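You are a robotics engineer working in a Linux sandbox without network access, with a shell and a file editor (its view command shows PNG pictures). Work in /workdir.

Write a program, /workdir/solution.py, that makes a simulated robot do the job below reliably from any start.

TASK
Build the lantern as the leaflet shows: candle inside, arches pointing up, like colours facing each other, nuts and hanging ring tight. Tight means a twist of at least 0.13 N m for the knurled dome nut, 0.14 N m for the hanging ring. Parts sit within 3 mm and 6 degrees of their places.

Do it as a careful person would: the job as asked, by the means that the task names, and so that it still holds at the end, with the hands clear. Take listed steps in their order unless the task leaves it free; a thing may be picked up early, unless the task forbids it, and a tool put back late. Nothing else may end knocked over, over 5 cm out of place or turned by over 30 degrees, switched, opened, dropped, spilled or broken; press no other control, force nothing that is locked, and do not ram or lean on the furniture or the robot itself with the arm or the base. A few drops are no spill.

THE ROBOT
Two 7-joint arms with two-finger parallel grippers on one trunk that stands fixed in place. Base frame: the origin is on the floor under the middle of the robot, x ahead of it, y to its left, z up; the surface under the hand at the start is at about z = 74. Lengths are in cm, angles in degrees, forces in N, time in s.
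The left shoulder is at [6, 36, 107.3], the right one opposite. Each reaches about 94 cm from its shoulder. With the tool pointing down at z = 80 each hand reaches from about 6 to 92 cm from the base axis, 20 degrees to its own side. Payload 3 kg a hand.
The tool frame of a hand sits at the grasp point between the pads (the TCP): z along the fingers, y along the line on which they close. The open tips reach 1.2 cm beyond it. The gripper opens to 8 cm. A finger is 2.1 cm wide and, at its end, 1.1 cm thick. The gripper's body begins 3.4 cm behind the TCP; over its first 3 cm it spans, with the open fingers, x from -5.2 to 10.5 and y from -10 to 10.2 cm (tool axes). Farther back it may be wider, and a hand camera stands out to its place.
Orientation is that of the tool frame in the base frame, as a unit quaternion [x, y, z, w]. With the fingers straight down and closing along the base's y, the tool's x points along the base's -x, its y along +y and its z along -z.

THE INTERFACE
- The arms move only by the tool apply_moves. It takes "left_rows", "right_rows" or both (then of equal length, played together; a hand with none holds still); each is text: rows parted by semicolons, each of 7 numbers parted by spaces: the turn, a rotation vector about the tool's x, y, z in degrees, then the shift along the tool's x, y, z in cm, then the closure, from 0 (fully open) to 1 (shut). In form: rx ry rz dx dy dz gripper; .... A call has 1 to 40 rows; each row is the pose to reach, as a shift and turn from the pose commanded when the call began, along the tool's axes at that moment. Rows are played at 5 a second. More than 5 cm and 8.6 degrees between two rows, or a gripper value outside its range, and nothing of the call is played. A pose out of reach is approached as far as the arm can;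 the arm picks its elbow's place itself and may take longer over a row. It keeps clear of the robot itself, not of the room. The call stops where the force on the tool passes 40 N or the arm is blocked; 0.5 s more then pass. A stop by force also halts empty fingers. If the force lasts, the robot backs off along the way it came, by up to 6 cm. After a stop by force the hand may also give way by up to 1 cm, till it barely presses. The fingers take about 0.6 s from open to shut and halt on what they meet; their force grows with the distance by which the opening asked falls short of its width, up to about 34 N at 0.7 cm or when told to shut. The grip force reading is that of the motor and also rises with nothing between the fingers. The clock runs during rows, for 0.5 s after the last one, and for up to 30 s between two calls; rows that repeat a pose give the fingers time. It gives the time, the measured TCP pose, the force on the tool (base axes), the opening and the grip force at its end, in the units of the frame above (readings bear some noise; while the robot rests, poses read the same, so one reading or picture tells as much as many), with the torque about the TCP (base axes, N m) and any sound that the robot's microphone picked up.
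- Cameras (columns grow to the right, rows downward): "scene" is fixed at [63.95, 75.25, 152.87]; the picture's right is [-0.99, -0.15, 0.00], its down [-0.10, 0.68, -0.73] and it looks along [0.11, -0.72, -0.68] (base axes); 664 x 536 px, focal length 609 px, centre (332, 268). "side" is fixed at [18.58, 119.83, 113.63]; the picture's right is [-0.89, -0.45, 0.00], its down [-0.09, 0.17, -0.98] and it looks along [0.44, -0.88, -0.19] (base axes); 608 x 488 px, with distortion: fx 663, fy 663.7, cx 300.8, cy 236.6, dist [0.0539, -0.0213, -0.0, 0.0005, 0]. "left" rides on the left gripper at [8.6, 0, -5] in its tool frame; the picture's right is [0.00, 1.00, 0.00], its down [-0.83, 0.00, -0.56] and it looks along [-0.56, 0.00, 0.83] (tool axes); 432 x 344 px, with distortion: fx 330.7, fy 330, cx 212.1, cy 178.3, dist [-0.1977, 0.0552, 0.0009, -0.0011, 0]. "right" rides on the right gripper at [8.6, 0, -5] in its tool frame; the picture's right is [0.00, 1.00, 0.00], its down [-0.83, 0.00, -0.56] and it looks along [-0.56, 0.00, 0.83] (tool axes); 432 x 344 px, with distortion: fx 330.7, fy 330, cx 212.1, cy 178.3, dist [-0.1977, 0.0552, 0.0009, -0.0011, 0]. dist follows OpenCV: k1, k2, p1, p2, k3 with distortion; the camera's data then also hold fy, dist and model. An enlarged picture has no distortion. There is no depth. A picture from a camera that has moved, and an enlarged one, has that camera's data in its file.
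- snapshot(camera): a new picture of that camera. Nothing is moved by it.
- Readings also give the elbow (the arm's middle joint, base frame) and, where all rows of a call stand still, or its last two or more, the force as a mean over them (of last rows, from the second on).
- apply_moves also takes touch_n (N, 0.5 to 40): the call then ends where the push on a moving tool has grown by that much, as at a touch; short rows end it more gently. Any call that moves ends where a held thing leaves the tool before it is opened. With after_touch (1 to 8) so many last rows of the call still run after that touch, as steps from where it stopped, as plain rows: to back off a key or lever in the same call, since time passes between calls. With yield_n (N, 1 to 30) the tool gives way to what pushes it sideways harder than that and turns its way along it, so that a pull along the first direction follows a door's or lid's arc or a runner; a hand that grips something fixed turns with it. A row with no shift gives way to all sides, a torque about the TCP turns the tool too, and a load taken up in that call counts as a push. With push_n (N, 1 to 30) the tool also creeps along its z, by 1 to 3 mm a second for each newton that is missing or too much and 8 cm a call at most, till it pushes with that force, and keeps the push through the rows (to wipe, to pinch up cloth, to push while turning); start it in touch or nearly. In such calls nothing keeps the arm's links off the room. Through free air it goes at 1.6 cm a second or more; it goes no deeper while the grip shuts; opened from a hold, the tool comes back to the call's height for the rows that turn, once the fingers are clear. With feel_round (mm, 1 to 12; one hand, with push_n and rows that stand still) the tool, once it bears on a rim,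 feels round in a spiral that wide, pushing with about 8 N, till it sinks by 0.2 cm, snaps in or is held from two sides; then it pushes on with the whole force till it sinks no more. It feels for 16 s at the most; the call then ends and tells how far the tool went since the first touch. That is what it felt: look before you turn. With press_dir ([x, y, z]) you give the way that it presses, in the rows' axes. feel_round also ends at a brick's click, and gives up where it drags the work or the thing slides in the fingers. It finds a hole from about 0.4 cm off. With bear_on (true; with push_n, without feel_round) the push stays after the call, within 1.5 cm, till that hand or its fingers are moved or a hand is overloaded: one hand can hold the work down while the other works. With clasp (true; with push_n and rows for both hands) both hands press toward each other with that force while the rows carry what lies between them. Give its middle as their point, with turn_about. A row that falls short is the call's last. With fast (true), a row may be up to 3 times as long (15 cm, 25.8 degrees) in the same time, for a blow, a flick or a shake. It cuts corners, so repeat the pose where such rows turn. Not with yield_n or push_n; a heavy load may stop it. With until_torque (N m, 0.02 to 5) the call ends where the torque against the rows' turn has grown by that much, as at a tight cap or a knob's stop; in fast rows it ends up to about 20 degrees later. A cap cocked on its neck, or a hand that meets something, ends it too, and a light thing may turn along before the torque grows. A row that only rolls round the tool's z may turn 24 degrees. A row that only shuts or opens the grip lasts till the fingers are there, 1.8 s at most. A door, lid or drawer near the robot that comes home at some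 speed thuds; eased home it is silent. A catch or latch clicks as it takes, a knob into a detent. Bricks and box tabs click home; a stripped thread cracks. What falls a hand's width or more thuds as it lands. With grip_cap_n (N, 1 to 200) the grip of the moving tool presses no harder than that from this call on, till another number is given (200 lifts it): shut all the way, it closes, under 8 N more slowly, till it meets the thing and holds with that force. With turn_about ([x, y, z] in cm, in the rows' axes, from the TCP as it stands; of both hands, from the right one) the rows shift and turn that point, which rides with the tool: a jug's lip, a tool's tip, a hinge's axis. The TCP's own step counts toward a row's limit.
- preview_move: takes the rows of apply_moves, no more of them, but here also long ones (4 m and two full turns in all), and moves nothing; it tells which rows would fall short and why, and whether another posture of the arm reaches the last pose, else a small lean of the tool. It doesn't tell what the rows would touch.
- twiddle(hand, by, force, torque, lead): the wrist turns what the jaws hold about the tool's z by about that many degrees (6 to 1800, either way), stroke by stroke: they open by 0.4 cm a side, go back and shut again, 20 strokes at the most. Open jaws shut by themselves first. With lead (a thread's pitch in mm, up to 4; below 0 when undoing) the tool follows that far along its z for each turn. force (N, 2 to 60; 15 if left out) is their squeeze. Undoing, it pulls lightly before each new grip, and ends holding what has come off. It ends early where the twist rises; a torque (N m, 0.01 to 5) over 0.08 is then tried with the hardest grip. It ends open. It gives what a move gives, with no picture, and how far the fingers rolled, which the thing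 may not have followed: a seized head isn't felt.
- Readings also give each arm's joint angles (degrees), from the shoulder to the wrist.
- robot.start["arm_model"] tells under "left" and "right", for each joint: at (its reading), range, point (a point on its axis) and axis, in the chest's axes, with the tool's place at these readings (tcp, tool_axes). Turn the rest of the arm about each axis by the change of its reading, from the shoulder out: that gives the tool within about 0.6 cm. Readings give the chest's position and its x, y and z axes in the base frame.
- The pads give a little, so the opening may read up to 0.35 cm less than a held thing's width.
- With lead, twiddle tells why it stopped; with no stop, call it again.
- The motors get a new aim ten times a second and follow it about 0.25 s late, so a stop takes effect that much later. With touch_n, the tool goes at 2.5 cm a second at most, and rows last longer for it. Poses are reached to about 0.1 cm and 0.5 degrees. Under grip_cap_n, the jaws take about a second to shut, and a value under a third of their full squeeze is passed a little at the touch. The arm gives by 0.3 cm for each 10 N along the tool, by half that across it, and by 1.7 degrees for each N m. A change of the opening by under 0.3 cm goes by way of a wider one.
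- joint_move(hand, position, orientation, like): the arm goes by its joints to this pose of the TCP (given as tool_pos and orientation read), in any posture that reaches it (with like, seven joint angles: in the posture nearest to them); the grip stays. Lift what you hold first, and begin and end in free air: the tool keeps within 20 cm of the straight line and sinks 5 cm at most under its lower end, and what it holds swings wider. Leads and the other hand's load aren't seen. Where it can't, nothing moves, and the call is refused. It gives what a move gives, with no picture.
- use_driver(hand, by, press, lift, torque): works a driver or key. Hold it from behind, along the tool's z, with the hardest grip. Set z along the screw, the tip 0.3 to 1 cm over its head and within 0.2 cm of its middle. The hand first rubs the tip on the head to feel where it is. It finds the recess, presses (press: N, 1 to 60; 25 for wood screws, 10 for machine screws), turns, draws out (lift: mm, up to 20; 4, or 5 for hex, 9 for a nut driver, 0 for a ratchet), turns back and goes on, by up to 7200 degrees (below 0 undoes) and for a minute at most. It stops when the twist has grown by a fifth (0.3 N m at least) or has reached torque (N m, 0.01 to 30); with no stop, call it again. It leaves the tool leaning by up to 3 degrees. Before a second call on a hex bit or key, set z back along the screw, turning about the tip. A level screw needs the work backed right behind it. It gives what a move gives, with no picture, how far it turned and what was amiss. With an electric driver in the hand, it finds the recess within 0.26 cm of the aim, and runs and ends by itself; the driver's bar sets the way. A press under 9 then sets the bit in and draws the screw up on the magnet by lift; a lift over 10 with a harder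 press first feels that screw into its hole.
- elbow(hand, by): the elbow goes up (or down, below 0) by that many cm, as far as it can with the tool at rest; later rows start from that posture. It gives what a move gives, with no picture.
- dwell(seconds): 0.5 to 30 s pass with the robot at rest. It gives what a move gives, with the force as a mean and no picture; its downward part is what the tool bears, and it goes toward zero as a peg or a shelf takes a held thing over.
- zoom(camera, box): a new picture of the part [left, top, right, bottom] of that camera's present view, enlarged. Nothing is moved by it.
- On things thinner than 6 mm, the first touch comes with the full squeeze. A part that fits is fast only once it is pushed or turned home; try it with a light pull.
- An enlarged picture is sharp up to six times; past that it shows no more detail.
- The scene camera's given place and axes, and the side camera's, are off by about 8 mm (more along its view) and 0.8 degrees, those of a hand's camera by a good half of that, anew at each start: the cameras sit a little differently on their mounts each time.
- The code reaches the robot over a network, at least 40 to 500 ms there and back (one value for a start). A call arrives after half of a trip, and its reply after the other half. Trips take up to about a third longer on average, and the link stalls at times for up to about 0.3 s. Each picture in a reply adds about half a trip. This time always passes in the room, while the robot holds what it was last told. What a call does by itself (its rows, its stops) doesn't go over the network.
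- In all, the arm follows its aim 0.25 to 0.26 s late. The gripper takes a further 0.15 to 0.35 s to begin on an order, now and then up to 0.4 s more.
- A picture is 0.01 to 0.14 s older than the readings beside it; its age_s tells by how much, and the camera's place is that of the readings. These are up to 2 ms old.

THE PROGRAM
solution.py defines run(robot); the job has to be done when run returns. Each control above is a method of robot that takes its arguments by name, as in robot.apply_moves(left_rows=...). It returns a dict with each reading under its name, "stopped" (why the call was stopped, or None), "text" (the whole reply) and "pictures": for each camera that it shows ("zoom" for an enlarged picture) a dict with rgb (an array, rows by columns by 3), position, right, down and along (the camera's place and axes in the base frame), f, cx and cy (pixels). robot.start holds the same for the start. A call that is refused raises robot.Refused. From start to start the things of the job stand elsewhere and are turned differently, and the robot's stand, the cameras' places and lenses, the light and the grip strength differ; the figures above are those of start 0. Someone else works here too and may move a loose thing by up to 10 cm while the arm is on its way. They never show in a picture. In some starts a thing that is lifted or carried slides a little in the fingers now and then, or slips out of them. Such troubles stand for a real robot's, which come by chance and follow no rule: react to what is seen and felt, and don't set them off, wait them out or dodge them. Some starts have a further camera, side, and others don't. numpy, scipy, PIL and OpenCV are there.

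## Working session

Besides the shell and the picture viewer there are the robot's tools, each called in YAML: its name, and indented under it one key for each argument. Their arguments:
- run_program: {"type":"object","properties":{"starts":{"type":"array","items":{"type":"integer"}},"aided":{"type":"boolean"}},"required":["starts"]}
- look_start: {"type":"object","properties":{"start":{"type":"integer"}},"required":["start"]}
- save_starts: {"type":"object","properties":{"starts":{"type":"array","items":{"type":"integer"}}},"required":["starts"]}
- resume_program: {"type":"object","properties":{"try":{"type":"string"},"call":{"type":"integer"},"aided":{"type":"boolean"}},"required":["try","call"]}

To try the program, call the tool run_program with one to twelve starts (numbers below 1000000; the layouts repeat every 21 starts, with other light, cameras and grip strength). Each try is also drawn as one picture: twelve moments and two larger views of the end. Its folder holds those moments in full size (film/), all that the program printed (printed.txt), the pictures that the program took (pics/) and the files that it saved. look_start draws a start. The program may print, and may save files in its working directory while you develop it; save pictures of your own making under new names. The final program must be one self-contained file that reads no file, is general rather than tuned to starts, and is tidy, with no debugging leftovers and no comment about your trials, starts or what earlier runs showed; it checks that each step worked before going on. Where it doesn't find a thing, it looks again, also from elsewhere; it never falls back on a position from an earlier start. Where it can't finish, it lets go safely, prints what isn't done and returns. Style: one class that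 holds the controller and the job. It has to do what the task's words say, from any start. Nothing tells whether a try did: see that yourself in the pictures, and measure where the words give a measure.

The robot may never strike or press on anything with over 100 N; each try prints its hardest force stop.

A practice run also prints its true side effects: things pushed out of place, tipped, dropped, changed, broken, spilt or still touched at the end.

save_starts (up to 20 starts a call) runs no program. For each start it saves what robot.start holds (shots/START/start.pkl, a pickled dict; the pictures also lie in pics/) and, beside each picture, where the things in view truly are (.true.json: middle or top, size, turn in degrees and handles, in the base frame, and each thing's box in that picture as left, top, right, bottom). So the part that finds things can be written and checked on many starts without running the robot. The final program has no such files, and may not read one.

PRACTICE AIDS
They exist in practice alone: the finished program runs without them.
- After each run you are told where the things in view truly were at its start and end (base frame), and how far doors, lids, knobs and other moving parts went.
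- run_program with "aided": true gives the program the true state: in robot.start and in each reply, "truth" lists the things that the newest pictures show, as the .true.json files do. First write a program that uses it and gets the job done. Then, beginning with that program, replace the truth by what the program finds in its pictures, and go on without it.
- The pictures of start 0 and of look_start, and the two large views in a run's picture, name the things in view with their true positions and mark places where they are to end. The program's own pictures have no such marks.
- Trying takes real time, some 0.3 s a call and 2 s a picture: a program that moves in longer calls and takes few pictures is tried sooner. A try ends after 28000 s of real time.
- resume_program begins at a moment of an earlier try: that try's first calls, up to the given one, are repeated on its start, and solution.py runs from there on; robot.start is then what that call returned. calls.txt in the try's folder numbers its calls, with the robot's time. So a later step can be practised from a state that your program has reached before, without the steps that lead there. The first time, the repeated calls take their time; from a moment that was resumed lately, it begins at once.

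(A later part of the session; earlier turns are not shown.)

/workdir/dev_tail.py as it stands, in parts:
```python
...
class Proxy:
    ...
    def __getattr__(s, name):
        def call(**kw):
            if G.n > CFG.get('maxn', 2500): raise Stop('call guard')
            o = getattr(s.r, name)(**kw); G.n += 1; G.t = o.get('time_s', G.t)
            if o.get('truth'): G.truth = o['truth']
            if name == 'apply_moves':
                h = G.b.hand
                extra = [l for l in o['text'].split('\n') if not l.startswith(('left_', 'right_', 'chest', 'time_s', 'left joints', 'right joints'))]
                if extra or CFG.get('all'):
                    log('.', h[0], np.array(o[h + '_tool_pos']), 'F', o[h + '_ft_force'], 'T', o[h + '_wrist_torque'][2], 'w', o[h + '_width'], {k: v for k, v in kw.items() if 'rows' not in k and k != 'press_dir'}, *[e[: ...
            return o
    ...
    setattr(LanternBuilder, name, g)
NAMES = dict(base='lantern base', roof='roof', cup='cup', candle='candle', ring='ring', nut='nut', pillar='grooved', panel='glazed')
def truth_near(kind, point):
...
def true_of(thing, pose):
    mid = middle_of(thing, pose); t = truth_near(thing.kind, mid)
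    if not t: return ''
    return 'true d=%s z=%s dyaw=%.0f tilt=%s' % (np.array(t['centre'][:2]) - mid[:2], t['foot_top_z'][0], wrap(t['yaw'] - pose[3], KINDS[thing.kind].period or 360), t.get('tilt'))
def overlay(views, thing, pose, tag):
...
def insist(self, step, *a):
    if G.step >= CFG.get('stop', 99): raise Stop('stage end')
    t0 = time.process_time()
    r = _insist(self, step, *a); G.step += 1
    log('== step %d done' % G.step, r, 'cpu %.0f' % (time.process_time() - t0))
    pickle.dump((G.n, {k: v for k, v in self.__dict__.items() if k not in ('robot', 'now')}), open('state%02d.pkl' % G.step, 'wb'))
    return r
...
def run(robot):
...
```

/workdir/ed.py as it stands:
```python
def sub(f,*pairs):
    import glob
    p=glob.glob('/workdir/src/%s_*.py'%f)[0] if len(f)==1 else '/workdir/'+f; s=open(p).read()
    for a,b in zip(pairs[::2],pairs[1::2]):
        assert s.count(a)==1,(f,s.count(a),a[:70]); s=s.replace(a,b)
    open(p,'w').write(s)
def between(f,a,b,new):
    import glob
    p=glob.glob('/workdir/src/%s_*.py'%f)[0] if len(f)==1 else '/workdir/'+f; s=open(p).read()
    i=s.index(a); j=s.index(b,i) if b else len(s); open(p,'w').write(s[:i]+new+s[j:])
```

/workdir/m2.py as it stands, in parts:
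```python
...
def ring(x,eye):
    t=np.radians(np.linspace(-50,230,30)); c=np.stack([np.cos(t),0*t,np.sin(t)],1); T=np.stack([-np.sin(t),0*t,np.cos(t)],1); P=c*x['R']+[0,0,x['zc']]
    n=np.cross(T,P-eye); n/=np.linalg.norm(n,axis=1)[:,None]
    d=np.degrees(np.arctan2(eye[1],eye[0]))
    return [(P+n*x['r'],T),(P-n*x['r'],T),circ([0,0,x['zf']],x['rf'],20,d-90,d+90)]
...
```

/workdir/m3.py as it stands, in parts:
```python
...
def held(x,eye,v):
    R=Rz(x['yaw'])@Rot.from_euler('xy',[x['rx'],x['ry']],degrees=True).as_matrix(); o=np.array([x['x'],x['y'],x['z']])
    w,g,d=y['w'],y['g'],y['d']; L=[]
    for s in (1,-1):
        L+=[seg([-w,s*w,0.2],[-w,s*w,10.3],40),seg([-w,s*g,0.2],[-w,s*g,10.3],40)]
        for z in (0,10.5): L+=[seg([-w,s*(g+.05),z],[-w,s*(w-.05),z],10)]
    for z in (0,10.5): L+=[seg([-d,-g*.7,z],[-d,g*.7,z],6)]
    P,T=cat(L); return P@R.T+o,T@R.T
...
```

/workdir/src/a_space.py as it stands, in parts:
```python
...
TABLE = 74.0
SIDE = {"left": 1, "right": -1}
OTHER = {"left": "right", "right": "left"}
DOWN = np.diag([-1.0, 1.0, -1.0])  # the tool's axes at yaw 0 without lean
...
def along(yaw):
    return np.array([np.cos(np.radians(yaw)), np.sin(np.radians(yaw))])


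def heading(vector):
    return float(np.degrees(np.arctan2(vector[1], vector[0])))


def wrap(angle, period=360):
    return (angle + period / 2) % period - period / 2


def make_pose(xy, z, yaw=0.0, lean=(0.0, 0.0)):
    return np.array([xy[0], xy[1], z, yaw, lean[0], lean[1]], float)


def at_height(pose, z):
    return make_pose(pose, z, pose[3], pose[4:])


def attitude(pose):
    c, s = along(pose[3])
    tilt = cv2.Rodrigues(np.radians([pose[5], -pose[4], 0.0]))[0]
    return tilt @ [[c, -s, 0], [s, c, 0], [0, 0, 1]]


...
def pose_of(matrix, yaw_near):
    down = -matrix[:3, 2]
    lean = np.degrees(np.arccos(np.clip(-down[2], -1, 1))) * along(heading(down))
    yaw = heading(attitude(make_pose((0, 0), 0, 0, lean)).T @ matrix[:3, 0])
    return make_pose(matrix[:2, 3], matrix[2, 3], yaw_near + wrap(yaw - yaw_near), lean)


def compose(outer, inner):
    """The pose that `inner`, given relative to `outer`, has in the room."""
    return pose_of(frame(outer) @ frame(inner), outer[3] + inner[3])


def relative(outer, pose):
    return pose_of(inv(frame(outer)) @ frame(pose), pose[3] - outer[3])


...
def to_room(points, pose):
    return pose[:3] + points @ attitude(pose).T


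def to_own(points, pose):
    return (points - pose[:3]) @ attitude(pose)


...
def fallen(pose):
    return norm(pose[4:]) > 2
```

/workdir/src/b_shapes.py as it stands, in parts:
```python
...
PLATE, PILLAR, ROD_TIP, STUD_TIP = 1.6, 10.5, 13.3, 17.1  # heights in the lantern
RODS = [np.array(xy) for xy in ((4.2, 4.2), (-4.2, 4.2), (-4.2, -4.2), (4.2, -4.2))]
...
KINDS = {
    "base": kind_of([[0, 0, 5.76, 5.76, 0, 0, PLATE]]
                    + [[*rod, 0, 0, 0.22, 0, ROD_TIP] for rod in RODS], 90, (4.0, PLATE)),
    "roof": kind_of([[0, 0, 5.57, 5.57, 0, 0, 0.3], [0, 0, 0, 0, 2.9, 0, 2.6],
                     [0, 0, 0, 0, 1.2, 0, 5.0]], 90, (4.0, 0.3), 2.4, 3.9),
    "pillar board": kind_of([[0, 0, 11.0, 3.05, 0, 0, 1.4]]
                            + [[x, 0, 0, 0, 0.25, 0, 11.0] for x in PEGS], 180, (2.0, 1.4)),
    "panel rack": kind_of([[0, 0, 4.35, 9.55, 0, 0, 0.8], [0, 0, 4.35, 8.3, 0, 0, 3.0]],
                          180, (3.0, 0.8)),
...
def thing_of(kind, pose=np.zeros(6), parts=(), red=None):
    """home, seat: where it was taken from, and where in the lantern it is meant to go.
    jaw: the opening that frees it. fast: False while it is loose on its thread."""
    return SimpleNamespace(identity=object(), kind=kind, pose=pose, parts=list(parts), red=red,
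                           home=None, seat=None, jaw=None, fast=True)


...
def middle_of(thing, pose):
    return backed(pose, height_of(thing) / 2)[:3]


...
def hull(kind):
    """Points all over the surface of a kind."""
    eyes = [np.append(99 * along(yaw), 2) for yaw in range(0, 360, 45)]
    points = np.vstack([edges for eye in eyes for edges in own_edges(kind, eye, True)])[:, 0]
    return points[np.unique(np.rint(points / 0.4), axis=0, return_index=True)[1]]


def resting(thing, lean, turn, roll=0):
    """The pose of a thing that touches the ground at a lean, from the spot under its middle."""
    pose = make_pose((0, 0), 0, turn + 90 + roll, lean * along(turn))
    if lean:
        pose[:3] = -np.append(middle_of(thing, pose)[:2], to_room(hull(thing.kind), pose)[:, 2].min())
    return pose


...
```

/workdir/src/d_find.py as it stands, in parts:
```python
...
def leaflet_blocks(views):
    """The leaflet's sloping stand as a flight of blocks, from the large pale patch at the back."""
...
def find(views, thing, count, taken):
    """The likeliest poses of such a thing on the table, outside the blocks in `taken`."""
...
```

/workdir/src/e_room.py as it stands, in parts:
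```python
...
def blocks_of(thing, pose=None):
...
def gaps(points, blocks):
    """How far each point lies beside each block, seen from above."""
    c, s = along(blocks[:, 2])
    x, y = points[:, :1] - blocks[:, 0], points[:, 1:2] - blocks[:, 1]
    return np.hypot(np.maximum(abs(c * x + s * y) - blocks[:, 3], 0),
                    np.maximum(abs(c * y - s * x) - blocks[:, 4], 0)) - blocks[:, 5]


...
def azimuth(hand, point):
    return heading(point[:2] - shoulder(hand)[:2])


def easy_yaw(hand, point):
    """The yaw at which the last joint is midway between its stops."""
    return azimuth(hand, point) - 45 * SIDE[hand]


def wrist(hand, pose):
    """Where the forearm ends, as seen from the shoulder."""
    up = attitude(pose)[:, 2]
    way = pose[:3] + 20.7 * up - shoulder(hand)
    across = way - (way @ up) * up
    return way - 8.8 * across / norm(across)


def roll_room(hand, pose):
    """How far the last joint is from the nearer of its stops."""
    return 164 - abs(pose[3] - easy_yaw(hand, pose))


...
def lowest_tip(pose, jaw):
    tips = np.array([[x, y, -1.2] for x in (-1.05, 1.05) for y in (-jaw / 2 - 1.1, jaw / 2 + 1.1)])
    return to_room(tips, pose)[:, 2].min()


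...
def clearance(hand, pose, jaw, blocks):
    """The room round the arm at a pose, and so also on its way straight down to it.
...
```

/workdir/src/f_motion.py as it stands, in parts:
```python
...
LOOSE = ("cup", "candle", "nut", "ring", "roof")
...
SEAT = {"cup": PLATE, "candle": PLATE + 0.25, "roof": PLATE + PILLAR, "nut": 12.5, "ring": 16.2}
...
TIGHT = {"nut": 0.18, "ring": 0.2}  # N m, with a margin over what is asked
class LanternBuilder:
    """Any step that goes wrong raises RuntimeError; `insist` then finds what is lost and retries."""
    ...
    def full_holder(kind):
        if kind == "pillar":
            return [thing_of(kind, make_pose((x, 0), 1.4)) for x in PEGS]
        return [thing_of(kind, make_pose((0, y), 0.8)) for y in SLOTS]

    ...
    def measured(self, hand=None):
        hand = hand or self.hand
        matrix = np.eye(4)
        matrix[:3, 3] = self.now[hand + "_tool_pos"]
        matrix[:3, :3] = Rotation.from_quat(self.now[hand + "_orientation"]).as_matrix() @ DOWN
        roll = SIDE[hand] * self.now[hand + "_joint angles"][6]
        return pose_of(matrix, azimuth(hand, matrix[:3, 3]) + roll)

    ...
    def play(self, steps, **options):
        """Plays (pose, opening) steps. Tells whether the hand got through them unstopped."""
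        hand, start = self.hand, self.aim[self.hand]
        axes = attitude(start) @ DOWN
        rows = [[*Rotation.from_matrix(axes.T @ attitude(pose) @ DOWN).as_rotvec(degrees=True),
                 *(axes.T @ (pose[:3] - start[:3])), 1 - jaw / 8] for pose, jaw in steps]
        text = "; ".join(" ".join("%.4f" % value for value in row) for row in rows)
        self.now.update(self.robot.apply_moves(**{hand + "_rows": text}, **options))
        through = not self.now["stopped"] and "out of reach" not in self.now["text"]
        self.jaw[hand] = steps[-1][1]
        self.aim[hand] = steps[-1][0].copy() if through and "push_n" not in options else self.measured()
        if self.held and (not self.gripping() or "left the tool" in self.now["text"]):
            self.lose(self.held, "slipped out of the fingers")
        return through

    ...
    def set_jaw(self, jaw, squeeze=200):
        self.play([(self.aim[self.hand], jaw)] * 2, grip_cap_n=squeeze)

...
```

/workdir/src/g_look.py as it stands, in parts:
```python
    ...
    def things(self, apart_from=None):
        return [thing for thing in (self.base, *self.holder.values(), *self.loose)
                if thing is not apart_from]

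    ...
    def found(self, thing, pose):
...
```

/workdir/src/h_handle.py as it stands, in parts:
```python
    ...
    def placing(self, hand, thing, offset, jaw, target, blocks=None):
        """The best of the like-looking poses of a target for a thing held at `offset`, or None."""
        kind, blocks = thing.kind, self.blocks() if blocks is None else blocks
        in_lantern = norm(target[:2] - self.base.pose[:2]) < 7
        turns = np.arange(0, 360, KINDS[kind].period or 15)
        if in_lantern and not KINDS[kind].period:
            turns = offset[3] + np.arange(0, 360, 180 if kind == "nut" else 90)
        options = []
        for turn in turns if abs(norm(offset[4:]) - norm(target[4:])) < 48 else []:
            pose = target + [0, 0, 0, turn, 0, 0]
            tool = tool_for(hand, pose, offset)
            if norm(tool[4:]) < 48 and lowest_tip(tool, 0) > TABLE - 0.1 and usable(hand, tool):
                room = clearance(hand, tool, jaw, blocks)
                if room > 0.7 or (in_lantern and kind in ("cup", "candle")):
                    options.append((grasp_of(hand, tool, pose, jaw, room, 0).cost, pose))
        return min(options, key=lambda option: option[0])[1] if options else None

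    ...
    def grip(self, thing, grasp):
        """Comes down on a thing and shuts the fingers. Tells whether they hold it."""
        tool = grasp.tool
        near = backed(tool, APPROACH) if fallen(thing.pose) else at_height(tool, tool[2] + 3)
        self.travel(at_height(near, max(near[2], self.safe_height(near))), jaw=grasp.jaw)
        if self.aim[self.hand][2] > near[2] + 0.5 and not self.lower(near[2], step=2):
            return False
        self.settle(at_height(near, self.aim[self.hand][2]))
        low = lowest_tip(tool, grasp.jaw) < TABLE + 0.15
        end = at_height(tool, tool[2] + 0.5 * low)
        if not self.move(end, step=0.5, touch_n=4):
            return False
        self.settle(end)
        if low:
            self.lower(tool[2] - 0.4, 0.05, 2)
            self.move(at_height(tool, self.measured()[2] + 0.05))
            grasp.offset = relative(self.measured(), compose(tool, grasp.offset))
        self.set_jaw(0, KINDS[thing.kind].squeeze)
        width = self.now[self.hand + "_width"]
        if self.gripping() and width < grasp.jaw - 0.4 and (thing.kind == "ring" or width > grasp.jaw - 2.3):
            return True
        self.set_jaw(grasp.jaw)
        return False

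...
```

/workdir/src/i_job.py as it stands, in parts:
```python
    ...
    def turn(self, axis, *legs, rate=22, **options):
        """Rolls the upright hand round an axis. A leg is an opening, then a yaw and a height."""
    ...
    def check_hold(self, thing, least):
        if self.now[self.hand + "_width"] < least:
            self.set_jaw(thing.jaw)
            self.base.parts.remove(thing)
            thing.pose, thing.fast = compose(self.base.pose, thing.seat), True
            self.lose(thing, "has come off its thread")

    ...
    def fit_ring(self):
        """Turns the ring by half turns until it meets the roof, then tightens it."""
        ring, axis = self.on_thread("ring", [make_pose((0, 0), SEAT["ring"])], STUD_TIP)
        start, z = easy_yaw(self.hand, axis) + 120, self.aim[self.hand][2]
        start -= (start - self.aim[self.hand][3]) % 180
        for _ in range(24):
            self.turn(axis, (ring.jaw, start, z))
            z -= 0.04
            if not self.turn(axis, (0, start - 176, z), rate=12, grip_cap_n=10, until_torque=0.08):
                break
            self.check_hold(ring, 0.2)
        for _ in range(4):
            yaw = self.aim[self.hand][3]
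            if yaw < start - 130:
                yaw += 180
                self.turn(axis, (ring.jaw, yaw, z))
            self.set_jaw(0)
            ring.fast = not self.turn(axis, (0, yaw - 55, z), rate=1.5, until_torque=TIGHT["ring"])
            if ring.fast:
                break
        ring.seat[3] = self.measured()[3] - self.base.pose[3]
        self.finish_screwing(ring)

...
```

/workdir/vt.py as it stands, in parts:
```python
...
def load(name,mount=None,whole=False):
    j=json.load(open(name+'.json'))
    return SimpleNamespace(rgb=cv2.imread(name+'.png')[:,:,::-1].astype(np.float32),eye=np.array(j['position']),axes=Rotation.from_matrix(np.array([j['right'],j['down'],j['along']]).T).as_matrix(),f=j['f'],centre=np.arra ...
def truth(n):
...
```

```bash
cd /workdir; cat > mock.py <<'EOF'
"""Logic test: kinematic robot, perception replaced by the truth. mock.py START [p_drop] [seed]"""
import sys,os,json,glob,pickle,time,traceback
exec(''.join(open(f).read() for f in sorted(glob.glob('/workdir/src/*.py'))))
np.set_printoptions(precision=2,suppress=True,linewidth=170)
N=int(sys.argv[1]); P=float(sys.argv[2]) if len(sys.argv)>2 else 0; rng=np.random.default_rng(int(sys.argv[3]) if len(sys.argv)>3 else 0)
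V=os.environ.get('V')
def truth(n):
    seen={}
    for f in glob.glob('/workdir/shots/%d/pics/*.true.json'%n):
        j=json.load(open(f)); j=j if isinstance(j,list) else j.get('things',j)
        for t in j: seen[(t['name'],tuple(t['centre']))]=t
    return list(seen.values())
K={'lantern base':'base','grooved pillar':'pillar','red glazed panel':'panel','green glazed panel':'panel','candle cup':'cup','candle':'candle','lantern roof':'roof','knurled dome nut':'nut','hanging ring':'ring'}
W=[thing_of(K[t['name']],make_pose(t['centre'],t['foot_top_z'][0],t['yaw']),red=('red' in t['name']) if 'panel' in t['name'] else None) for t in truth(N) if t['name'] in K]
def of(k): return [t for t in W if t.kind==k]
def ld(name):
    j=json.load(open(name+'.json'))
    return SimpleNamespace(rgb=cv2.imread(name+'.png')[:,:,::-1].astype(np.float32),eye=np.array(j['position']),axes=Rotation.from_matrix(np.array([j['right'],j['down'],j['along']]).T).as_matrix(),f=j['f'],centre=np.array([j['cx'],j['cy']]),mount=np.zeros(7),fields={},whole=False,up=np.array([0,0,1]),others=[])
OV=[ld('/workdir/data/%d/%sS0'%(N,h)) for h in 'lr']
LEAF=leaflet_blocks(OV)
_b=SimpleNamespace(blocks=LEAF)
for k,n in (('pillar board',1),('panel rack',1),('base',1),('roof',1),('cup',1),('candle',1),('nut',4),('ring',1)):
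    th=thing_of(k,parts=LanternBuilder.full_holder(k.split()[0]) if ' ' in k else [])
    for pose in find(OV,th,n,_b.blocks):
        if ' ' in k:
            W.append(thing_of(k,pose))
            for part in th.parts:
                p=compose(pose,part.pose); c=[t for t in of(part.kind) if norm(t.pose[:2]-p[:2])<2]
                if c: c[0].pose=p
                else: W.append(thing_of(part.kind,p,red=None if part.kind=='pillar' else sum(bool(t.red) for t in of('panel'))<2))
        elif all(norm(t.pose[:2]-pose[:2])>1.5 for t in of(k)) and len(of(k))<n: W.append(thing_of(k,pose))
        th.pose=pose; _b.blocks=np.vstack([_b.blocks,blocks_of(th)])
BASE=of('base')[0]
class Refused(Exception): pass
class Robot:
    Refused=Refused
    def __init__(s):
        st=pickle.load(open('/workdir/shots/%d/start.pkl'%N,'rb')); s.t=0; s.n=0; s.drops=0
        s.pose={h:make_pose(st[h+'_tool_pos'],st[h+'_tool_pos'][2]) for h in SIDE}; s.w={h:8. for h in SIDE}; s.held={h:None for h in SIDE}; s.off={}; s.start=s.reply()
    def reply(s,stopped=None,text=''):
        o=dict(stopped=stopped,text=text,time_s=s.t)
        for h in SIDE:
            p=s.pose[h]; o[h+'_tool_pos']=list(p[:3]); o[h+'_orientation']=list(Rotation.from_matrix(attitude(p)@DOWN).as_quat()); o[h+'_width']=s.w[h]
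            o[h+'_joint angles']=[0]*6+[SIDE[h]*(p[3]-azimuth(h,p))]
        return o
    def floor(s,t):
        r=relative(BASE.pose,t.pose); rod=min(norm(r[:2]-x) for x in RODS)
        if t.kind=='nut' and rod<.2: return TABLE+12.5 if getattr(t,'on',0) else TABLE+12.97
        if t.kind=='ring' and norm(r[:2])<.2: return TABLE+16.2 if getattr(t,'on',0) else TABLE+16.75
        if t.kind=='roof' and norm(r[:2])<.3: return TABLE+12.1
        if abs(r[:2]).max()<5.7 and t is not BASE: return TABLE+SEAT.get(t.kind,PLATE)
        return TABLE
    def low(s,t): return t.pose[2] if norm(t.pose[4:])<3 else to_room(hull(t.kind),t.pose)[:,2].min()
    def drop(s,t):
        lean=rng.choice([l for l in KINDS[t.kind].rests if l%180]); 
        for _ in range(999):
            xy=t.pose[:2]+rng.normal(0,5,2); p=np.r_[xy,TABLE,0,0,0]+resting(t,lean,rng.uniform(0,360))
            if xy[0]>57 and gaps(to_room(hull(t.kind),p),np.vstack([LEAF]+[blocks_of(o) for o in W if o is not t])).min()>.1: break
        t.pose=p; s.drops+=1; print('   DROP',t.kind,p)
    def apply_moves(s,touch_n=None,until_torque=None,**kw):
        h='left' if 'left_rows' in kw else 'right'; rows=np.array([[float(x) for x in r.split()] for r in kw[h+'_rows'].split(';')])
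        assert 1<=len(rows)<=40,len(rows); s.n+=1; s.t+=.9
        p0=s.pose[h]; A=attitude(p0)@DOWN; prev=np.zeros(7); text=''
        for r in rows:
            d=(Rotation.from_rotvec(prev[:3],degrees=True).inv()*Rotation.from_rotvec(r[:3],degrees=True)).as_rotvec(degrees=True)
            assert norm(r[3:6]-prev[3:6])<=5 and (norm(d)<=8.6 or (norm(d[:2])<.3 and norm(d)<=24)) and 0<=r[6]<=1,(d,r,prev); prev=r
        for r in rows:
            m=np.eye(4); m[:3,:3]=A@Rotation.from_rotvec(r[:3],degrees=True).as_matrix()@DOWN; m[:3,3]=p0[:3]+A@r[3:6]
            old=s.pose[h]; p=s.pose[h]=pose_of(m,old[3]); jaw=8*(1-r[6]); s.t+=max(.2,norm(p[:3]-old[:3])/2.5*bool(touch_n)); t=s.held[h]
            if norm(wrist(h,p))>72.2 or roll_room(h,p)<0: print('   REACH',h,p,norm(wrist(h,p)),roll_room(h,p))
            if jaw>0 and t:
                s.held[h]=None; s.t+=.6
                if t is not BASE and t not in s.held.values() and not getattr(t,'on',0):
                    if norm(t.pose[4:])<25:
                        if t.kind in('nut','ring') and s.floor(t)>80: t.on=1; t.turned=0
                        t.pose=make_pose(t.pose,s.floor(t),t.pose[3])
                        if t.kind=='panel' and s.floor(t)==TABLE: s.drop(t)
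                t=None
            if jaw==0 and s.w[h]>0 and not t and (h,'shut') not in s.off:
                c=[(abs(to_own(to_room(hull(o.kind),o.pose),p))/[1.3,s.w[h]/2+.1,1.6]).max(1).min() for o in W]; s.t+=.6
                if min(c)<1:
                    t=s.held[h]=W[int(np.argmin(c))]; s.off[h]=relative(p,t.pose); s.w[h]=KINDS[t.kind].width if norm(s.off[h][4:])<1 and t is not BASE else max(.3,s.w[h]-1.7 if s.w[h]<8 else 7.3)
                    if t.kind in('ring','roof'): s.w[h]=KINDS[t.kind].width
                    s.slip=t.kind not in('base','roof') and not getattr(t,'on',0) and rng.random()<P and s.drops<4
            if not t: s.w[h]=jaw
            if t is BASE:
                rod=min((to_room(np.r_[x,0],t.pose) for x in RODS),key=lambda q:norm(q[:2]-old[:2])); step=p[:2]-old[:2]
                yaw=t.pose[3]+wrap(heading(rod[:2]+step-t.pose[:2])-heading(rod[:2]-t.pose[:2])); new=make_pose(rod[:2]+step-norm(RODS[0])*along(heading(rod[:2]+step-t.pose[:2])),TABLE,yaw)
                for o in W:
                    if o is not t and abs(relative(t.pose,o.pose)[:2]).max()<5.7: o.pose=compose(new,relative(t.pose,o.pose))
                t.pose=new
            elif t and getattr(t,'on',0):
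                t.turned+=old[3]-p[3]; full=1500; t.pose[3]+=p[3]-old[3]; t.pose[2]=s.floor(t)+.47*max(0,1-t.turned/full)
                if until_torque and t.turned>full+10: return s.reply('torque')
            elif t:
                t.pose=compose(p,s.off[h]); gap=s.low(t)-s.floor(t)
                if gap<-.03 and p[2]<old[2]-.01 and touch_n: p[2]-=gap; t.pose[2]-=gap; return s.reply('touch')
                if s.slip and 2<gap and s.held[OTHER[h]] is None: s.drop(t); s.held[h]=None; s.w[h]=0; return s.reply('left','left the tool')
            if not t and touch_n and lowest_tip(p,s.w[h])<TABLE: p[2]+=TABLE-lowest_tip(p,s.w[h]); return s.reply('touch')
        return s.reply()
def near(thing,pose,r):
    c=[t for t in of(thing.kind) if norm(middle_of(thing_of(t.kind),t.pose)-middle_of(thing_of(t.kind),pose))<r]
    if not c: return pose,0.
    t=min(c,key=lambda t:norm(t.pose[:3]-pose[:3])); p=t.pose.copy()
    if not fallen(p): p[3]=pose[3]+(wrap(p[3]-pose[3],KINDS[t.kind].period) if KINDS[t.kind].period else 0)
    return p,.9
def search(views,thing,pose,radius,turn):
    p,seen=near(thing,pose,radius+.8); return (pose,0.) if fallen(p) else (p,seen)
def refine(views,thing,guess,reach): return near(thing,guess,1)
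def likely_poses(*a): return []
def project(v,p,m=None): return p
def sample(rgb,p):
    t=min(of('panel'),key=lambda t:norm(t.pose[:2]-p[0,3,:2])); return np.array([[[100+50*bool(t.red),120,1.]]])
L=LanternBuilder
def pic(self,point,size): R.t+=.6; R.n+=1; return SimpleNamespace(rgb=None)
L.picture=pic
def cal(self,v): self.mount[self.hand][0]=1; R.t+=15
L.calibrate=cal
def survey(self,views):
    self.leaflet=LEAF
    for k in dict.fromkeys(t.kind for t in self.lost):
        for t,w in zip([t for t in self.lost if t.kind==k],of(k)): self.found(t,w.pose.copy())
L.survey=survey
def recognise(self,views,thing,point):
    alike=[compose(w.pose,p.pose) for w in self.things() for p in w.parts if p.kind==thing.kind]+[o.pose for o in self.loose if o.kind==thing.kind]
    c=[t for t in of(thing.kind) if norm(t.pose[:2]-point[:2])<20 and all(norm(t.pose[:3]-a[:3])>1 for a in alike)]
    return c[0].pose.copy() if c else None
L.recognise=recognise
def ins(self,doubt=1): R.t+=.6; R.n+=1
L.inspect_held=ins
def wrapm(name):
    f=getattr(L,name)
    def g(self,*a,**k):
        print('%5.0f'%R.t,name,self.hand,*[getattr(x,'kind','') for x in a],a[1].tool if name=='grip' else '',a[1].offset if name=='grip' else ''); return f(self,*a,**k)
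    setattr(L,name,g)
if V:
    for m in 'grip hand_over set_aside relocate pull_base hunt confirm'.split(): wrapm(m)
R=Robot(); t0=time.time(); run(R)
print('start',N,'robot s %.0f'%R.t,'calls',R.n,'cpu %.0f'%(time.time()-t0),'in place',sum(abs(relative(BASE.pose,t.pose)[:2]).max()<5 for t in W)-1,'of',len(W)-3)
EOF
V=1 python3 mock.py 3
```

```text
Trouble: not all things are to be seen.
  120 hunt right pillar board  
Trouble: the pillar board is not to be found.
  208 hunt right pillar board  
Trouble: the pillar board is not to be found.
  302 hunt right pillar board  
Trouble: the pillar board is not to be found.
  396 hunt right pillar board  
Trouble: the pillar board is not to be found.
  489 hunt right pillar board  
Trouble: the pillar board is not to be found.
  583 hunt right pillar board  
Trouble: the pillar board is not to be found.
  677 hunt right pillar board  
Trouble: the pillar board is not to be found.
Not done: find the parts, seat the cup, put the candle in, lay out the small parts, fit a pillar, fit a pillar, fit a pillar, fit a pillar, fit a red panel, fit a red panel, fit a green panel, fit a green panel, put the roof on, tighten a nut, tighten a nut, tighten a nut, tighten a nut, tighten the ring.
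start 3 robot s 775 calls 274 cpu 3 in place 0 of 14
```

```bash
cd /workdir; python3 - <<'EOF'
import json
for h in 'lr':
    for k in range(3): print(h,k,json.load(open('data/3/%sS%d.json'%(h,k)))['position'])
EOF
ls -la found.pkl mounts.pkl; cat t6.py | head -30
```

```text
l 0 [37.7, 20.33, 114.95]
l 1 [81.87, 8.2, 114.04]
l 2 [72.0, 22.01, 122.08]
r 0 [37.18, -19.99, 114.76]
r 1 [82.04, -8.0, 114.11]
r 2 [72.02, -22.19, 122.01]
-rw-r--r-- 1 agent agent 142671 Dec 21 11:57 found.pkl
-rw-r--r-- 1 agent agent   3990 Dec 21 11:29 mounts.pkl
def run(robot):
    b=B(robot); b.fixed=pickle.load(open('/workdir/shots/0/start.pkl','rb'))['pictures']; b.maxn=110
    h='right'; he=HE[h]; Z=ZO[h]
    p=np.array([64.87,-3.7,87.85]); mid=65
    b.go(h,p,mid+35,w=2.6); fine(b,h,p)
    for tq in (.08,.11,.14,.17,.2,.24):
        turn(b,h,p,mid+35,2.6); b.go(h,w=0,grip_cap_n=200)
        turn(b,h,p,mid-35,0,rate=3,until_torque=tq); b.say(h,'tq%.2f'%tq); tell(b)
    turn(b,h,p,mid+35,2.6)
    b.go(h,w=0); 
    for k in range(12): b.go(h,a=mid+35-3*k-3); print(b.o[h+'_wrist_torque'][2],end=' ')
    b.go(h,w=2.6); tell(b)
    b.go(h,d=[0,0,10]); 
    r=np.array([86.68,.34,0])
    b.go(h,[72,-5,100],191); b.go(h,[80,-1,92],(191,-30),w=5); b.shot(h,r+[0,0,76],120,'G0')
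    y=fit([V('G0')],ringm,dict(he,x=r[0],y=r[1],z=Z,yaw=101),['x','y','yaw'],Ls=(10,6,4,3)); r=np.array([y['x'],y['y'],76.9])
    zt=att(191,-30)[:,2]
    b.go(h,r-8*zt,(191,-30),touch_n=5,step=.5); b.go(h,r,touch_n=4,step=.5); b.say(h,'at')
    if b.o['stopped']: return
    b.go(h,w=0,grip_cap_n=15,hold=1); b.say(h,'grip'); b.go(h,d=[0,0,1]); b.go(h,[80,-1,96],step=3); b.shot(h,b.pose(h)[0],200,'G1'); tell(b)
    b.go(h,[68,-20,96],(120,-30)); b.go(h,[66,-30,90],(90,-30)); b.go(h,[66,-30,78],step=3); b.go(h,[66,-30,76],step=.2,touch_n=2.5); b.say(h,'put')
    b.go(h,w=5); b.go(h,d=[0,0,10]); tell(b)
    b.look(h,[66,-30,76],20,(60,0,0),'G2',[([66,-30,76.3],120)])
    y=fit([V('G2_0')],ringm,dict(he,x=66,y=-30,z=Z,yaw=0),['x','y','yaw'],Ls=(14,10,6,4,3)); r=np.array([y['x'],y['y'],0]); ry=y['yaw']
    cv2.imwrite('G2d.png',draw([V('G2_0')],ringm,y,1)[0])
    b.go(h,r+[0,0,83],ry,w=2.6); b.go(h,r+[0,0,77.6],step=.5,touch_n=3); fine(b,h,r,.03)
    b.go(h,w=0,grip_cap_n=200,hold=1); b.say(h,'grip'); g=b.pose(h)[0]; b.go(h,d=[0,0,22]); b.shot(h,b.pose(h)[0]-[0,0,1.5],150,'G3')
    t=truth(b,'roof')[0]['centre']; c=np.array([t[0],t[1],0]); zc=91.1+g[2]-74
    b.go(h,c+[0,0,99],190); b.go(h,c+[0,0,zc+.5],step=1); fine(b,h,c,.03); b.shot(h,c+[0,0,91.5],110,'G4')
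    b.go(h,d=[0,0,-1.6],step=.1,touch_n=2.5); b.say(h,'in'); print('zc',zc); b.shot('side',c+[0,0,91.5],80,'G5')
```

```bash
cd /workdir; sed -i 's/%sS0/%sS2/' mock.py; V=1 python3 mock.py 3
```

```text
   56 pull_base right   
   56 relocate right cup    
   72 grip left cup  [ 60.5    2.    76.65 -11.     0.    -0.  ] [  -0.      0.     -2.65 -105.     -0.     -0.  ]
   85 set_aside left   
  114 grip right rod  [69.25 -2.74 85.3  47.    0.    0.  ] [   0.     0.   -11.3 -135.    -0.    -0. ]
  160 grip left cup  [ 61.    16.    76.65 -68.26   0.    -0.  ] [  -0.      0.     -2.65 -105.     -0.     -0.  ]
  186 confirm left cup  
  193 relocate left candle   
  202 grip left candle  [ 82.6   10.7   79.   -47.     4.77  -5.12] [ -0.61   0.    -4.96 -60.    -7.     0.  ]
  214 set_aside left   
  238 grip left candle  [ 77.    12.    79.   -79.38   0.    -0.  ] [  0.   0.  -5. -60.  -0.  -0.]
  264 confirm left candle  
  271 relocate left ring   
  280 grip left ring  [  83.2     3.4    77.2  -200.     13.16   -4.79] [  0.77   0.    -3.1  290.    14.    -0.  ]
  292 set_aside left   
  314 relocate left nut   
  325 grip right nut  [ 75.   -12.    75.45 108.    -0.     0.  ] [  -0.     -0.     -1.45 -210.     -0.     -0.  ]
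  338 set_aside right   
  354 relocate right nut   
  361 grip right nut  [ 80.7   -8.4   75.54 155.     6.34  -2.96] [   0.19    0.     -1.53 -270.      7.      0.  ]
  374 set_aside right   
  407 grip right pillar  [ 88.25 -19.8   85.2  145.19  17.24 -11.99] [  3.51   0.    -9.15 -90.    21.    -0.  ]
  442 confirm right pillar  
  457 grip right pillar  [ 85.28 -24.07  85.2   55.19   4.     5.75] [-1.19 -0.   -9.73  0.   -7.   -0.  ]
  489 confirm right pillar  
  504 grip right pillar  [ 79.35 -32.6   85.2   55.19   0.     0.  ] [ 0.   0.  -9.8  0.  -0.  -0. ]
  535 confirm right pillar  
  550 grip right pillar  [ 82.32 -28.33  85.2   55.19   0.     0.  ] [ 0.   0.  -9.8 -0.  -0.  -0. ]
  582 confirm right pillar  
  606 grip left panel  [82.36 30.19 84.5   5.72  0.    0.  ] [-0.   0.  -9.7  0.  -0.  -0. ]
  639 confirm left panel  
  650 grip left panel  [81.88 34.96 84.5   5.72  0.    0.  ] [-0.  -0.  -9.7  0.  -0.  -0. ]
  682 confirm left panel  
  693 grip left panel  [83.32 20.64 84.5   5.72  0.    0.  ] [-0.  -0.  -9.7  0.  -0.  -0. ]
  727 confirm left panel  
  738 grip left panel  [82.84 25.41 84.5   5.72  0.    0.  ] [-0.  -0.  -9.7  0.  -0.  -0. ]
  772 confirm left panel  
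  799 grip right roof  [ 62.8 -32.8  77.9  30.    0.    0. ] [   0.     0.    -3.9 -135.    -0.    -0. ]
Trouble: the roof was not gripped.
  812 hunt right roof  
  842 grip right roof  [ 62.8 -32.8  77.9  30.    0.    0. ] [   0.     0.    -3.9 -135.    -0.    -0. ]
Trouble: the roof was not gripped.
  855 hunt right roof  
  886 grip right roof  [ 62.8 -32.8  77.9  30.    0.    0. ] [   0.     0.    -3.9 -135.    -0.    -0. ]
Trouble: the roof was not gripped.
  899 hunt right roof  
  930 grip right roof  [ 62.8 -32.8  77.9  30.    0.    0. ] [   0.     0.    -3.9 -135.    -0.    -0. ]
Trouble: the roof was not gripped.
  943 hunt right roof  
  973 grip right roof  [ 62.8 -32.8  77.9  30.    0.    0. ] [   0.     0.    -3.9 -135.    -0.    -0. ]
Trouble: the roof was not gripped.
  986 hunt right roof  
 1017 grip right roof  [ 62.8 -32.8  77.9  30.    0.    0. ] [   0.     0.    -3.9 -135.    -0.    -0. ]
Trouble: the roof was not gripped.
 1030 hunt right roof  
 1061 grip right roof  [ 62.8 -32.8  77.9  30.    0.    0. ] [   0.     0.    -3.9 -135.    -0.    -0. ]
Trouble: the roof was not gripped.
 1074 hunt right roof  
 1104 grip right roof  [ 62.8 -32.8  77.9  30.    0.    0. ] [   0.     0.    -3.9 -135.    -0.    -0. ]
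Trouble: the roof was not gripped.
Not done: put the roof on, tighten a nut, tighten a nut, tighten a nut, tighten a nut, tighten the ring.
start 3 robot s 1120 calls 480 cpu 23 in place 10 of 16
```

```bash
cd /workdir; python3 - <<'EOF'
from ed import *
sub('h','width > grasp.jaw - 2.3','width > grasp.jaw - 2.7')
sub('mock.py',"to_room(hull(o.kind),o.pose),p))/","to_room(hull(o.kind) if o.kind!='roof' else np.array([[0,0,3.9]]),o.pose),p))/")
EOF
V=1 python3 mock.py 3 | tail -n 22;  (for n in 0 1 2 4 5 6 7 8 9 10; do python3 mock.py $n 2>&1 | tail -n 12; done > m_a.txt &  for n in 11 12 13 14 15 16 17 18 19 20; do python3 mock.py $n 2>&1 | tail -n 12; done > m_b.txt; wait); cat m_a.txt m_b.txt | cut -c1-200
```

```text
 2067 set_aside right  
Trouble: the nut cannot be brought to its place.
 2102 grip right nut  [ 73.   -18.    75.45  76.83   0.     0.  ] [  -0.      0.     -1.45 -270.     -0.     -0.  ]
 2117 set_aside right  
 2143 grip right nut  [ 61.   -18.    75.45  67.51   0.     0.  ] [   0.     -0.     -1.45 -180.     -0.     -0.  ]
 2158 set_aside right  
 2184 grip right nut  [ 69.   -22.    75.45  62.94   0.     0.  ] [  -0.      0.     -1.45 -120.     -0.     -0.  ]
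 2199 set_aside right  
 2224 grip right nut  [ 73.   -18.    75.45  76.83   0.     0.  ] [  -0.      0.     -1.45 -270.     -0.     -0.  ]
 2239 set_aside right  
Trouble: the nut cannot be brought to its place.
 2271 grip right nut  [ 61.   -18.    75.45  67.51   0.     0.  ] [  -0.     -0.     -1.45 -180.     -0.     -0.  ]
 2286 set_aside right  
 2312 grip right nut  [ 69.   -22.    75.45  62.94   0.     0.  ] [  -0.      0.     -1.45 -120.     -0.     -0.  ]
 2327 set_aside right  
 2352 grip right nut  [ 73.   -18.    75.45  76.83   0.     0.  ] [   0.     -0.     -1.45 -270.     -0.     -0.  ]
 2367 set_aside right  
 2393 grip right nut  [ 61.   -18.    75.45  67.51   0.     0.  ] [   0.      0.     -1.45 -180.     -0.     -0.  ]
 2408 set_aside right  
Trouble: the nut cannot be brought to its place.
Not done: tighten a nut, tighten a nut, tighten a nut, tighten the ring.
start 3 robot s 2429 calls 902 cpu 125 in place 12 of 16
Still running in the background as job /tmp/bash_jobs.1000/b6c95f771042 (pid 5828).
```

```bash
kill -- -$(cat /tmp/bash_jobs.1000/b6c95f771042/pid); cd /workdir; cat m_a.txt m_b.txt | cut -c1-150 | tail -n 30; V=1 timeout 60 python3 -u mock.py 3 | sed -n 30,52p
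```

```text
   REACH left [  66.85    2.1    93.93 -293.08   -0.     -0.  ] 61.30104531987738 -54.957506195189524
   REACH left [  66.85    2.1    93.93 -304.81   -0.     -0.  ] 61.300722410727225 -66.6908061943059
   REACH left [  66.85    2.1    93.93 -304.81   -0.     -0.  ] 61.300722410727225 -66.6908061943059
   REACH left [  66.85    2.1    93.93 -282.81   -0.     -0.  ] 61.300722410727225 -44.69080619430591
   REACH left [  66.85    2.1    93.93 -260.81   -0.     -0.  ] 61.300722410727225 -22.690806194305907
   REACH left [  66.85    2.1    93.93 -238.81   -0.     -0.  ] 61.300722410727225 -0.6908061943059067
The lantern is built.
start 11 robot s 1605 calls 591 cpu 34 in place 16 of 16
   REACH left [  63.86   -1.5    94.09 -247.68    0.     -0.  ] 60.61244101249532 -5.734144546752731
   REACH left [  63.86   -1.5    94.09 -247.68    0.     -0.  ] 60.61244101249532 -5.734144546752731
   REACH left [  63.86   -1.5    94.05 -247.68    0.     -0.  ] 60.60751116338961 -5.73414453524353
   REACH left [  63.86   -1.5    94.05 -247.68    0.     -0.  ] 60.60751116338961 -5.73414453524353
   REACH left [  63.86   -1.5    94.01 -247.68    0.     -0.  ] 60.60260731476467 -5.734144523734329
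   REACH left [  63.86   -1.5    94.01 -247.68    0.     -0.  ] 60.60260731476467 -5.734144523734329
   REACH left [  63.86   -1.5    93.97 -247.68    0.     -0.  ] 60.597729472932734 -5.734144512225129
   REACH left [  63.86   -1.5    93.97 -247.68    0.     -0.  ] 60.597729472932734 -5.734144512225129
   REACH left [  63.86   -1.5    93.93 -247.68    0.     -0.  ] 60.59287764417459 -5.734144500715928
   REACH left [  63.86   -1.5    93.93 -247.68    0.     -0.  ] 60.59287764417459 -5.734144500715928
The lantern is built.
start 12 robot s 1567 calls 576 cpu 50 in place 16 of 16
Trouble: the nut cannot be brought to its place.
Trouble: the nut cannot be brought to its place.
Trouble: the nut cannot be brought to its place.
Trouble: the nut cannot be brought to its place.
Trouble: the nut cannot be brought to its place.
Trouble: the nut cannot be brought to its place.
Trouble: the nut cannot be brought to its place.
Trouble: the nut cannot be brought to its place.
Not done: tighten a nut, tighten a nut, tighten a nut, tighten the ring.
start 13 robot s 2255 calls 841 cpu 152 in place 12 of 16
  606 grip left panel  [82.36 30.19 84.5   5.72  0.    0.  ] [-0.   0.  -9.7  0.  -0.  -0. ]
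  639 confirm left panel  
  650 grip left panel  [81.88 34.96 84.5   5.72  0.    0.  ] [-0.  -0.  -9.7  0.  -0.  -0. ]
  682 confirm left panel  
  693 grip left panel  [83.32 20.64 84.5   5.72  0.    0.  ] [-0.  -0.  -9.7  0.  -0.  -0. ]
  727 confirm left panel  
  738 grip left panel  [82.84 25.41 84.5   5.72  0.    0.  ] [-0.  -0.  -9.7  0.  -0.  -0. ]
  772 confirm left panel  
  799 grip right roof  [ 62.8 -32.8  77.9  30.    0.    0. ] [   0.     0.    -3.9 -135.    -0.    -0. ]
  824 confirm right roof  
  841 grip right nut  [ 57.1  -16.2   75.45  64.     0.     0.  ] [   0.      0.     -1.45 -165.     -0.     -0.  ]
  856 set_aside right  
  882 grip right nut  [ 68.8  -20.8   75.45  59.     0.     0.  ] [  -0.      0.     -1.45 -120.     -0.     -0.  ]
  897 set_aside right  
  921 grip right nut  [ 77.   -14.    75.45 110.42  -0.     0.  ] [   0.      0.     -1.45 -225.     -0.     -0.  ]
   REACH right [ 62.25  -2.99  88.35 247.     0.     0.  ] 56.45148993309239 -7.597205316622762
   REACH right [ 62.25  -2.99  88.35 247.     0.     0.  ] 56.45148993309239 -7.597205316622762
   REACH right [ 62.25  -2.99  88.33 247.     0.     0.  ] 56.450904133936604 -7.59720531031644
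   REACH right [ 62.25  -2.99  88.33 247.     0.     0.  ] 56.450904133936604 -7.59720531031644
   REACH right [ 62.25  -2.99  88.31 247.     0.     0.  ] 56.45032472370527 -7.597205304010089
   REACH right [ 62.25  -2.99  88.31 247.     0.     0.  ] 56.45032472370527 -7.597205304010089
   REACH right [ 62.25  -2.99  88.29 247.     0.     0.  ] 56.44975170259512 -7.597205297703766
   REACH right [ 62.25  -2.99  88.29 247.     0.     0.  ] 56.44975170259512 -7.597205297703766
```

```bash
cd /workdir; python3 - <<'EOF'
from ed import *
sub('h','''                room = clearance(hand, tool, jaw, blocks)
                if room > 0.7 or (in_lantern and kind in ("cup", "candle")):
''','''                room = 2 if in_lantern and kind in LOOSE else clearance(hand, tool, jaw, blocks)
                if room > 0.7:
''')
between('i','        start, z = easy_yaw(self.hand, axis) + 120','        ring.seat[3] =','''        z, yaw = self.aim[self.hand][2:4]
        stop = min(yaw, easy_yaw(self.hand, axis) - 90)
        for _ in range(25):
            z -= 0.04
            if not self.turn(axis, (0, stop, z), rate=12, grip_cap_n=10, until_torque=0.08):
                break
            self.check_hold(ring, 0.2)
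            self.turn(axis, (ring.jaw, stop + 176, z))
        for _ in range(4):
            yaw = self.aim[self.hand][3]
            if yaw < stop + 50:
                yaw += 180
                self.turn(axis, (ring.jaw, yaw, z))
            self.set_jaw(0)
            ring.fast = not self.turn(axis, (0, yaw - 55, z), rate=1.5, until_torque=TIGHT["ring"])
            if ring.fast:
                break
''')
EOF
(for n in 0 2 3 4; do timeout 120 python3 mock.py $n 2>&1 | tail -n 6; done > m_a.txt &  for n in 12 15 19 20; do timeout 120 python3 mock.py $n 2>&1 | tail -n 6; done > m_b.txt; wait); cat m_a.txt m_b.txt | cut -c1-200
```

```text
The lantern is built.
start 0 robot s 1767 calls 651 cpu 77 in place 16 of 16
The lantern is built.
start 2 robot s 1480 calls 549 cpu 26 in place 16 of 16
The lantern is built.
start 3 robot s 1577 calls 581 cpu 33 in place 16 of 16
The lantern is built.
start 4 robot s 1579 calls 581 cpu 40 in place 16 of 16
The lantern is built.
start 12 robot s 1569 calls 577 cpu 50 in place 16 of 16
The lantern is built.
start 15 robot s 1685 calls 622 cpu 62 in place 16 of 16
The lantern is built.
start 19 robot s 1600 calls 591 cpu 53 in place 16 of 16
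Trouble: the pillar cannot be brought within easy reach.
Trouble: the pillar cannot be brought within easy reach.
Trouble: the pillar cannot be brought within easy reach.
Trouble: the pillar cannot be brought within easy reach.
Not done: fit a pillar, fit a red panel, fit a red panel, fit a green panel, fit a green panel, put the roof on, tighten a nut, tighten a nut, tighten a nut, tighten a nut, tighten the ring.
start 20 robot s 632 calls 264 cpu 25 in place 5 of 16
```

```bash
cd /workdir; V=1 timeout 100 python3 -u mock.py 20 | grep -v Trouble | sed -n 1,40p | grep -n "pillar" | cut -c1-170 | head -12; python3 - <<'EOF'
from vt import *
for n in (20,2):
  for t in truth(n):
    if 'pillar' in t['name'] or 'base' in t['name']: print(n,t['name'],t['centre'],t['yaw'], '%.1f'%norm(np.array(t['centre'][:2])-[6,-36]))
EOF
```

```text
19:  374 grip right pillar  [ 88.08 -19.27  85.2  145.19  17.24 -11.99] [  3.51   0.    -9.15 -90.    21.    -0.  ]
20:  409 confirm right pillar  
21:  424 grip right pillar  [ 85.12 -23.53  85.2   55.19   4.     5.75] [-1.19 -0.   -9.73  0.   -7.   -0.  ]
22:  456 confirm right pillar  
23:  472 grip right pillar  [ 82.15 -27.8   85.2   55.19   0.     0.  ] [ 0.   0.  -9.8 -0.  -0.  -0. ]
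24:  503 confirm right pillar  
25:  518 relocate right pillar   
26:  534 relocate right pillar   
27:  550 relocate right pillar   
28:  566 relocate right pillar   
29:  582 relocate right pillar   
30:  597 relocate right pillar   
20 lantern base [72.4, 3.5, 80.6] -96.0 77.3
20 grooved pillar [90.3, -15.1, 80.6] -124.0 86.9
20 grooved pillar [87.4, -19.4, 80.6] -124.0 83.1
20 grooved pillar [84.5, -23.7, 80.6] -124.0 79.5
20 grooved pillar [81.6, -28.0, 80.6] -124.0 76.0
2 lantern base [70.5, -0.7, 80.6] -102.0 73.5
2 grooved pillar [83.7, -20.3, 80.6] -65.0 79.3
2 grooved pillar [85.9, -25.0, 80.6] -65.0 80.7
2 grooved pillar [88.2, -29.7, 80.6] -65.0 82.4
2 grooved pillar [90.4, -34.4, 80.6] -65.0 84.4
```

```bash
cd /workdir; python3 - <<'EOF'
from vt import *
for n in range(21):
  ps=[t for t in truth(n) if 'pillar' in t['name']]
  t=max(ps,key=lambda t:norm(np.array(t['centre'][:2])-[6,-36]))
  d=norm(np.array(t['centre'][:2])-[6,-36])
  out=[]
  for lean in (14,21,28,34,40,46):
    best=99
    for k in range(4):
      yaw=t['yaw']+90*k
      tool=make_pose(t['centre'],85.2,yaw,lean*along(yaw))
      best=min(best,max(norm(wrist('right',tool)),norm(wrist('right',at_height(tool,99)))))
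    out.append(best)
  print(n,len(ps),t['centre'][:2],t['yaw'],'%.1f'%d,np.array(out))
EOF
```

```text
0 4 [78.7, -13.7] -92.0 76.0 [63.52 61.32 59.5  58.44 57.64 57.09]
1 4 [89.0, -26.8] -59.0 83.5 [71.09 68.99 67.19 66.12 65.27 64.65]
2 4 [90.4, -34.4] -65.0 84.4 [71.96 69.85 68.05 66.97 66.12 65.5 ]
3 4 [89.0, -20.2] -125.0 84.5 [73.03 71.36 69.84 68.85 68.11 67.52]
4 4 [84.5, -12.3] -103.0 82.0 [69.8  67.79 66.02 64.98 64.15 63.52]
5 4 [84.6, -10.7] -90.0 82.6 [69.94 67.74 65.93 64.84 64.   63.42]
6 4 [78.9, -18.6] -87.0 74.9 [62.24 59.95 58.13 57.06 56.28 55.81]
7 4 [87.1, -30.6] -78.0 81.3 [68.47 66.19 64.36 63.26 62.45 61.94]
8 4 [84.1, -35.0] -78.0 78.1 [65.38 63.11 61.28 60.2  59.4  58.89]
9 4 [89.2, -21.0] -119.0 84.5 [72.79 70.99 69.35 68.34 67.56 66.93]
10 4 [84.6, -32.4] -76.0 78.7 [65.95 63.68 61.85 60.77 59.97 59.46]
11 4 [82.7, -3.6] -89.0 83.3 [70.75 68.6  66.8  65.72 64.87 64.27]
12 4 [85.3, -31.4] -70.0 79.4 [66.8  64.59 62.77 61.69 60.87 60.32]
13 4 [82.6, -19.8] -85.0 78.3 [65.5  63.21 61.38 60.29 59.5  59.02]
14 4 [85.6, -10.2] -95.0 83.7 [71.19 69.07 67.27 66.19 65.34 64.73]
15 4 [82.5, -14.5] -86.0 79.5 [66.73 64.46 62.64 61.55 60.74 60.22]
16 4 [82.7, -19.9] -84.0 78.4 [65.57 63.27 61.44 60.35 59.56 59.09]
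17 4 [82.5, -37.1] -81.0 76.5 [63.77 61.49 59.66 58.58 57.8  57.32]
18 4 [90.7, -33.6] -55.0 84.7 [72.67 70.74 69.   67.98 67.15 66.51]
19 4 [83.9, -12.0] -105.0 81.5 [69.42 67.46 65.7  64.68 63.86 63.23]
20 4 [90.3, -15.1] -124.0 86.9 [75.24 73.52 71.94 70.94 70.17 69.56]
```

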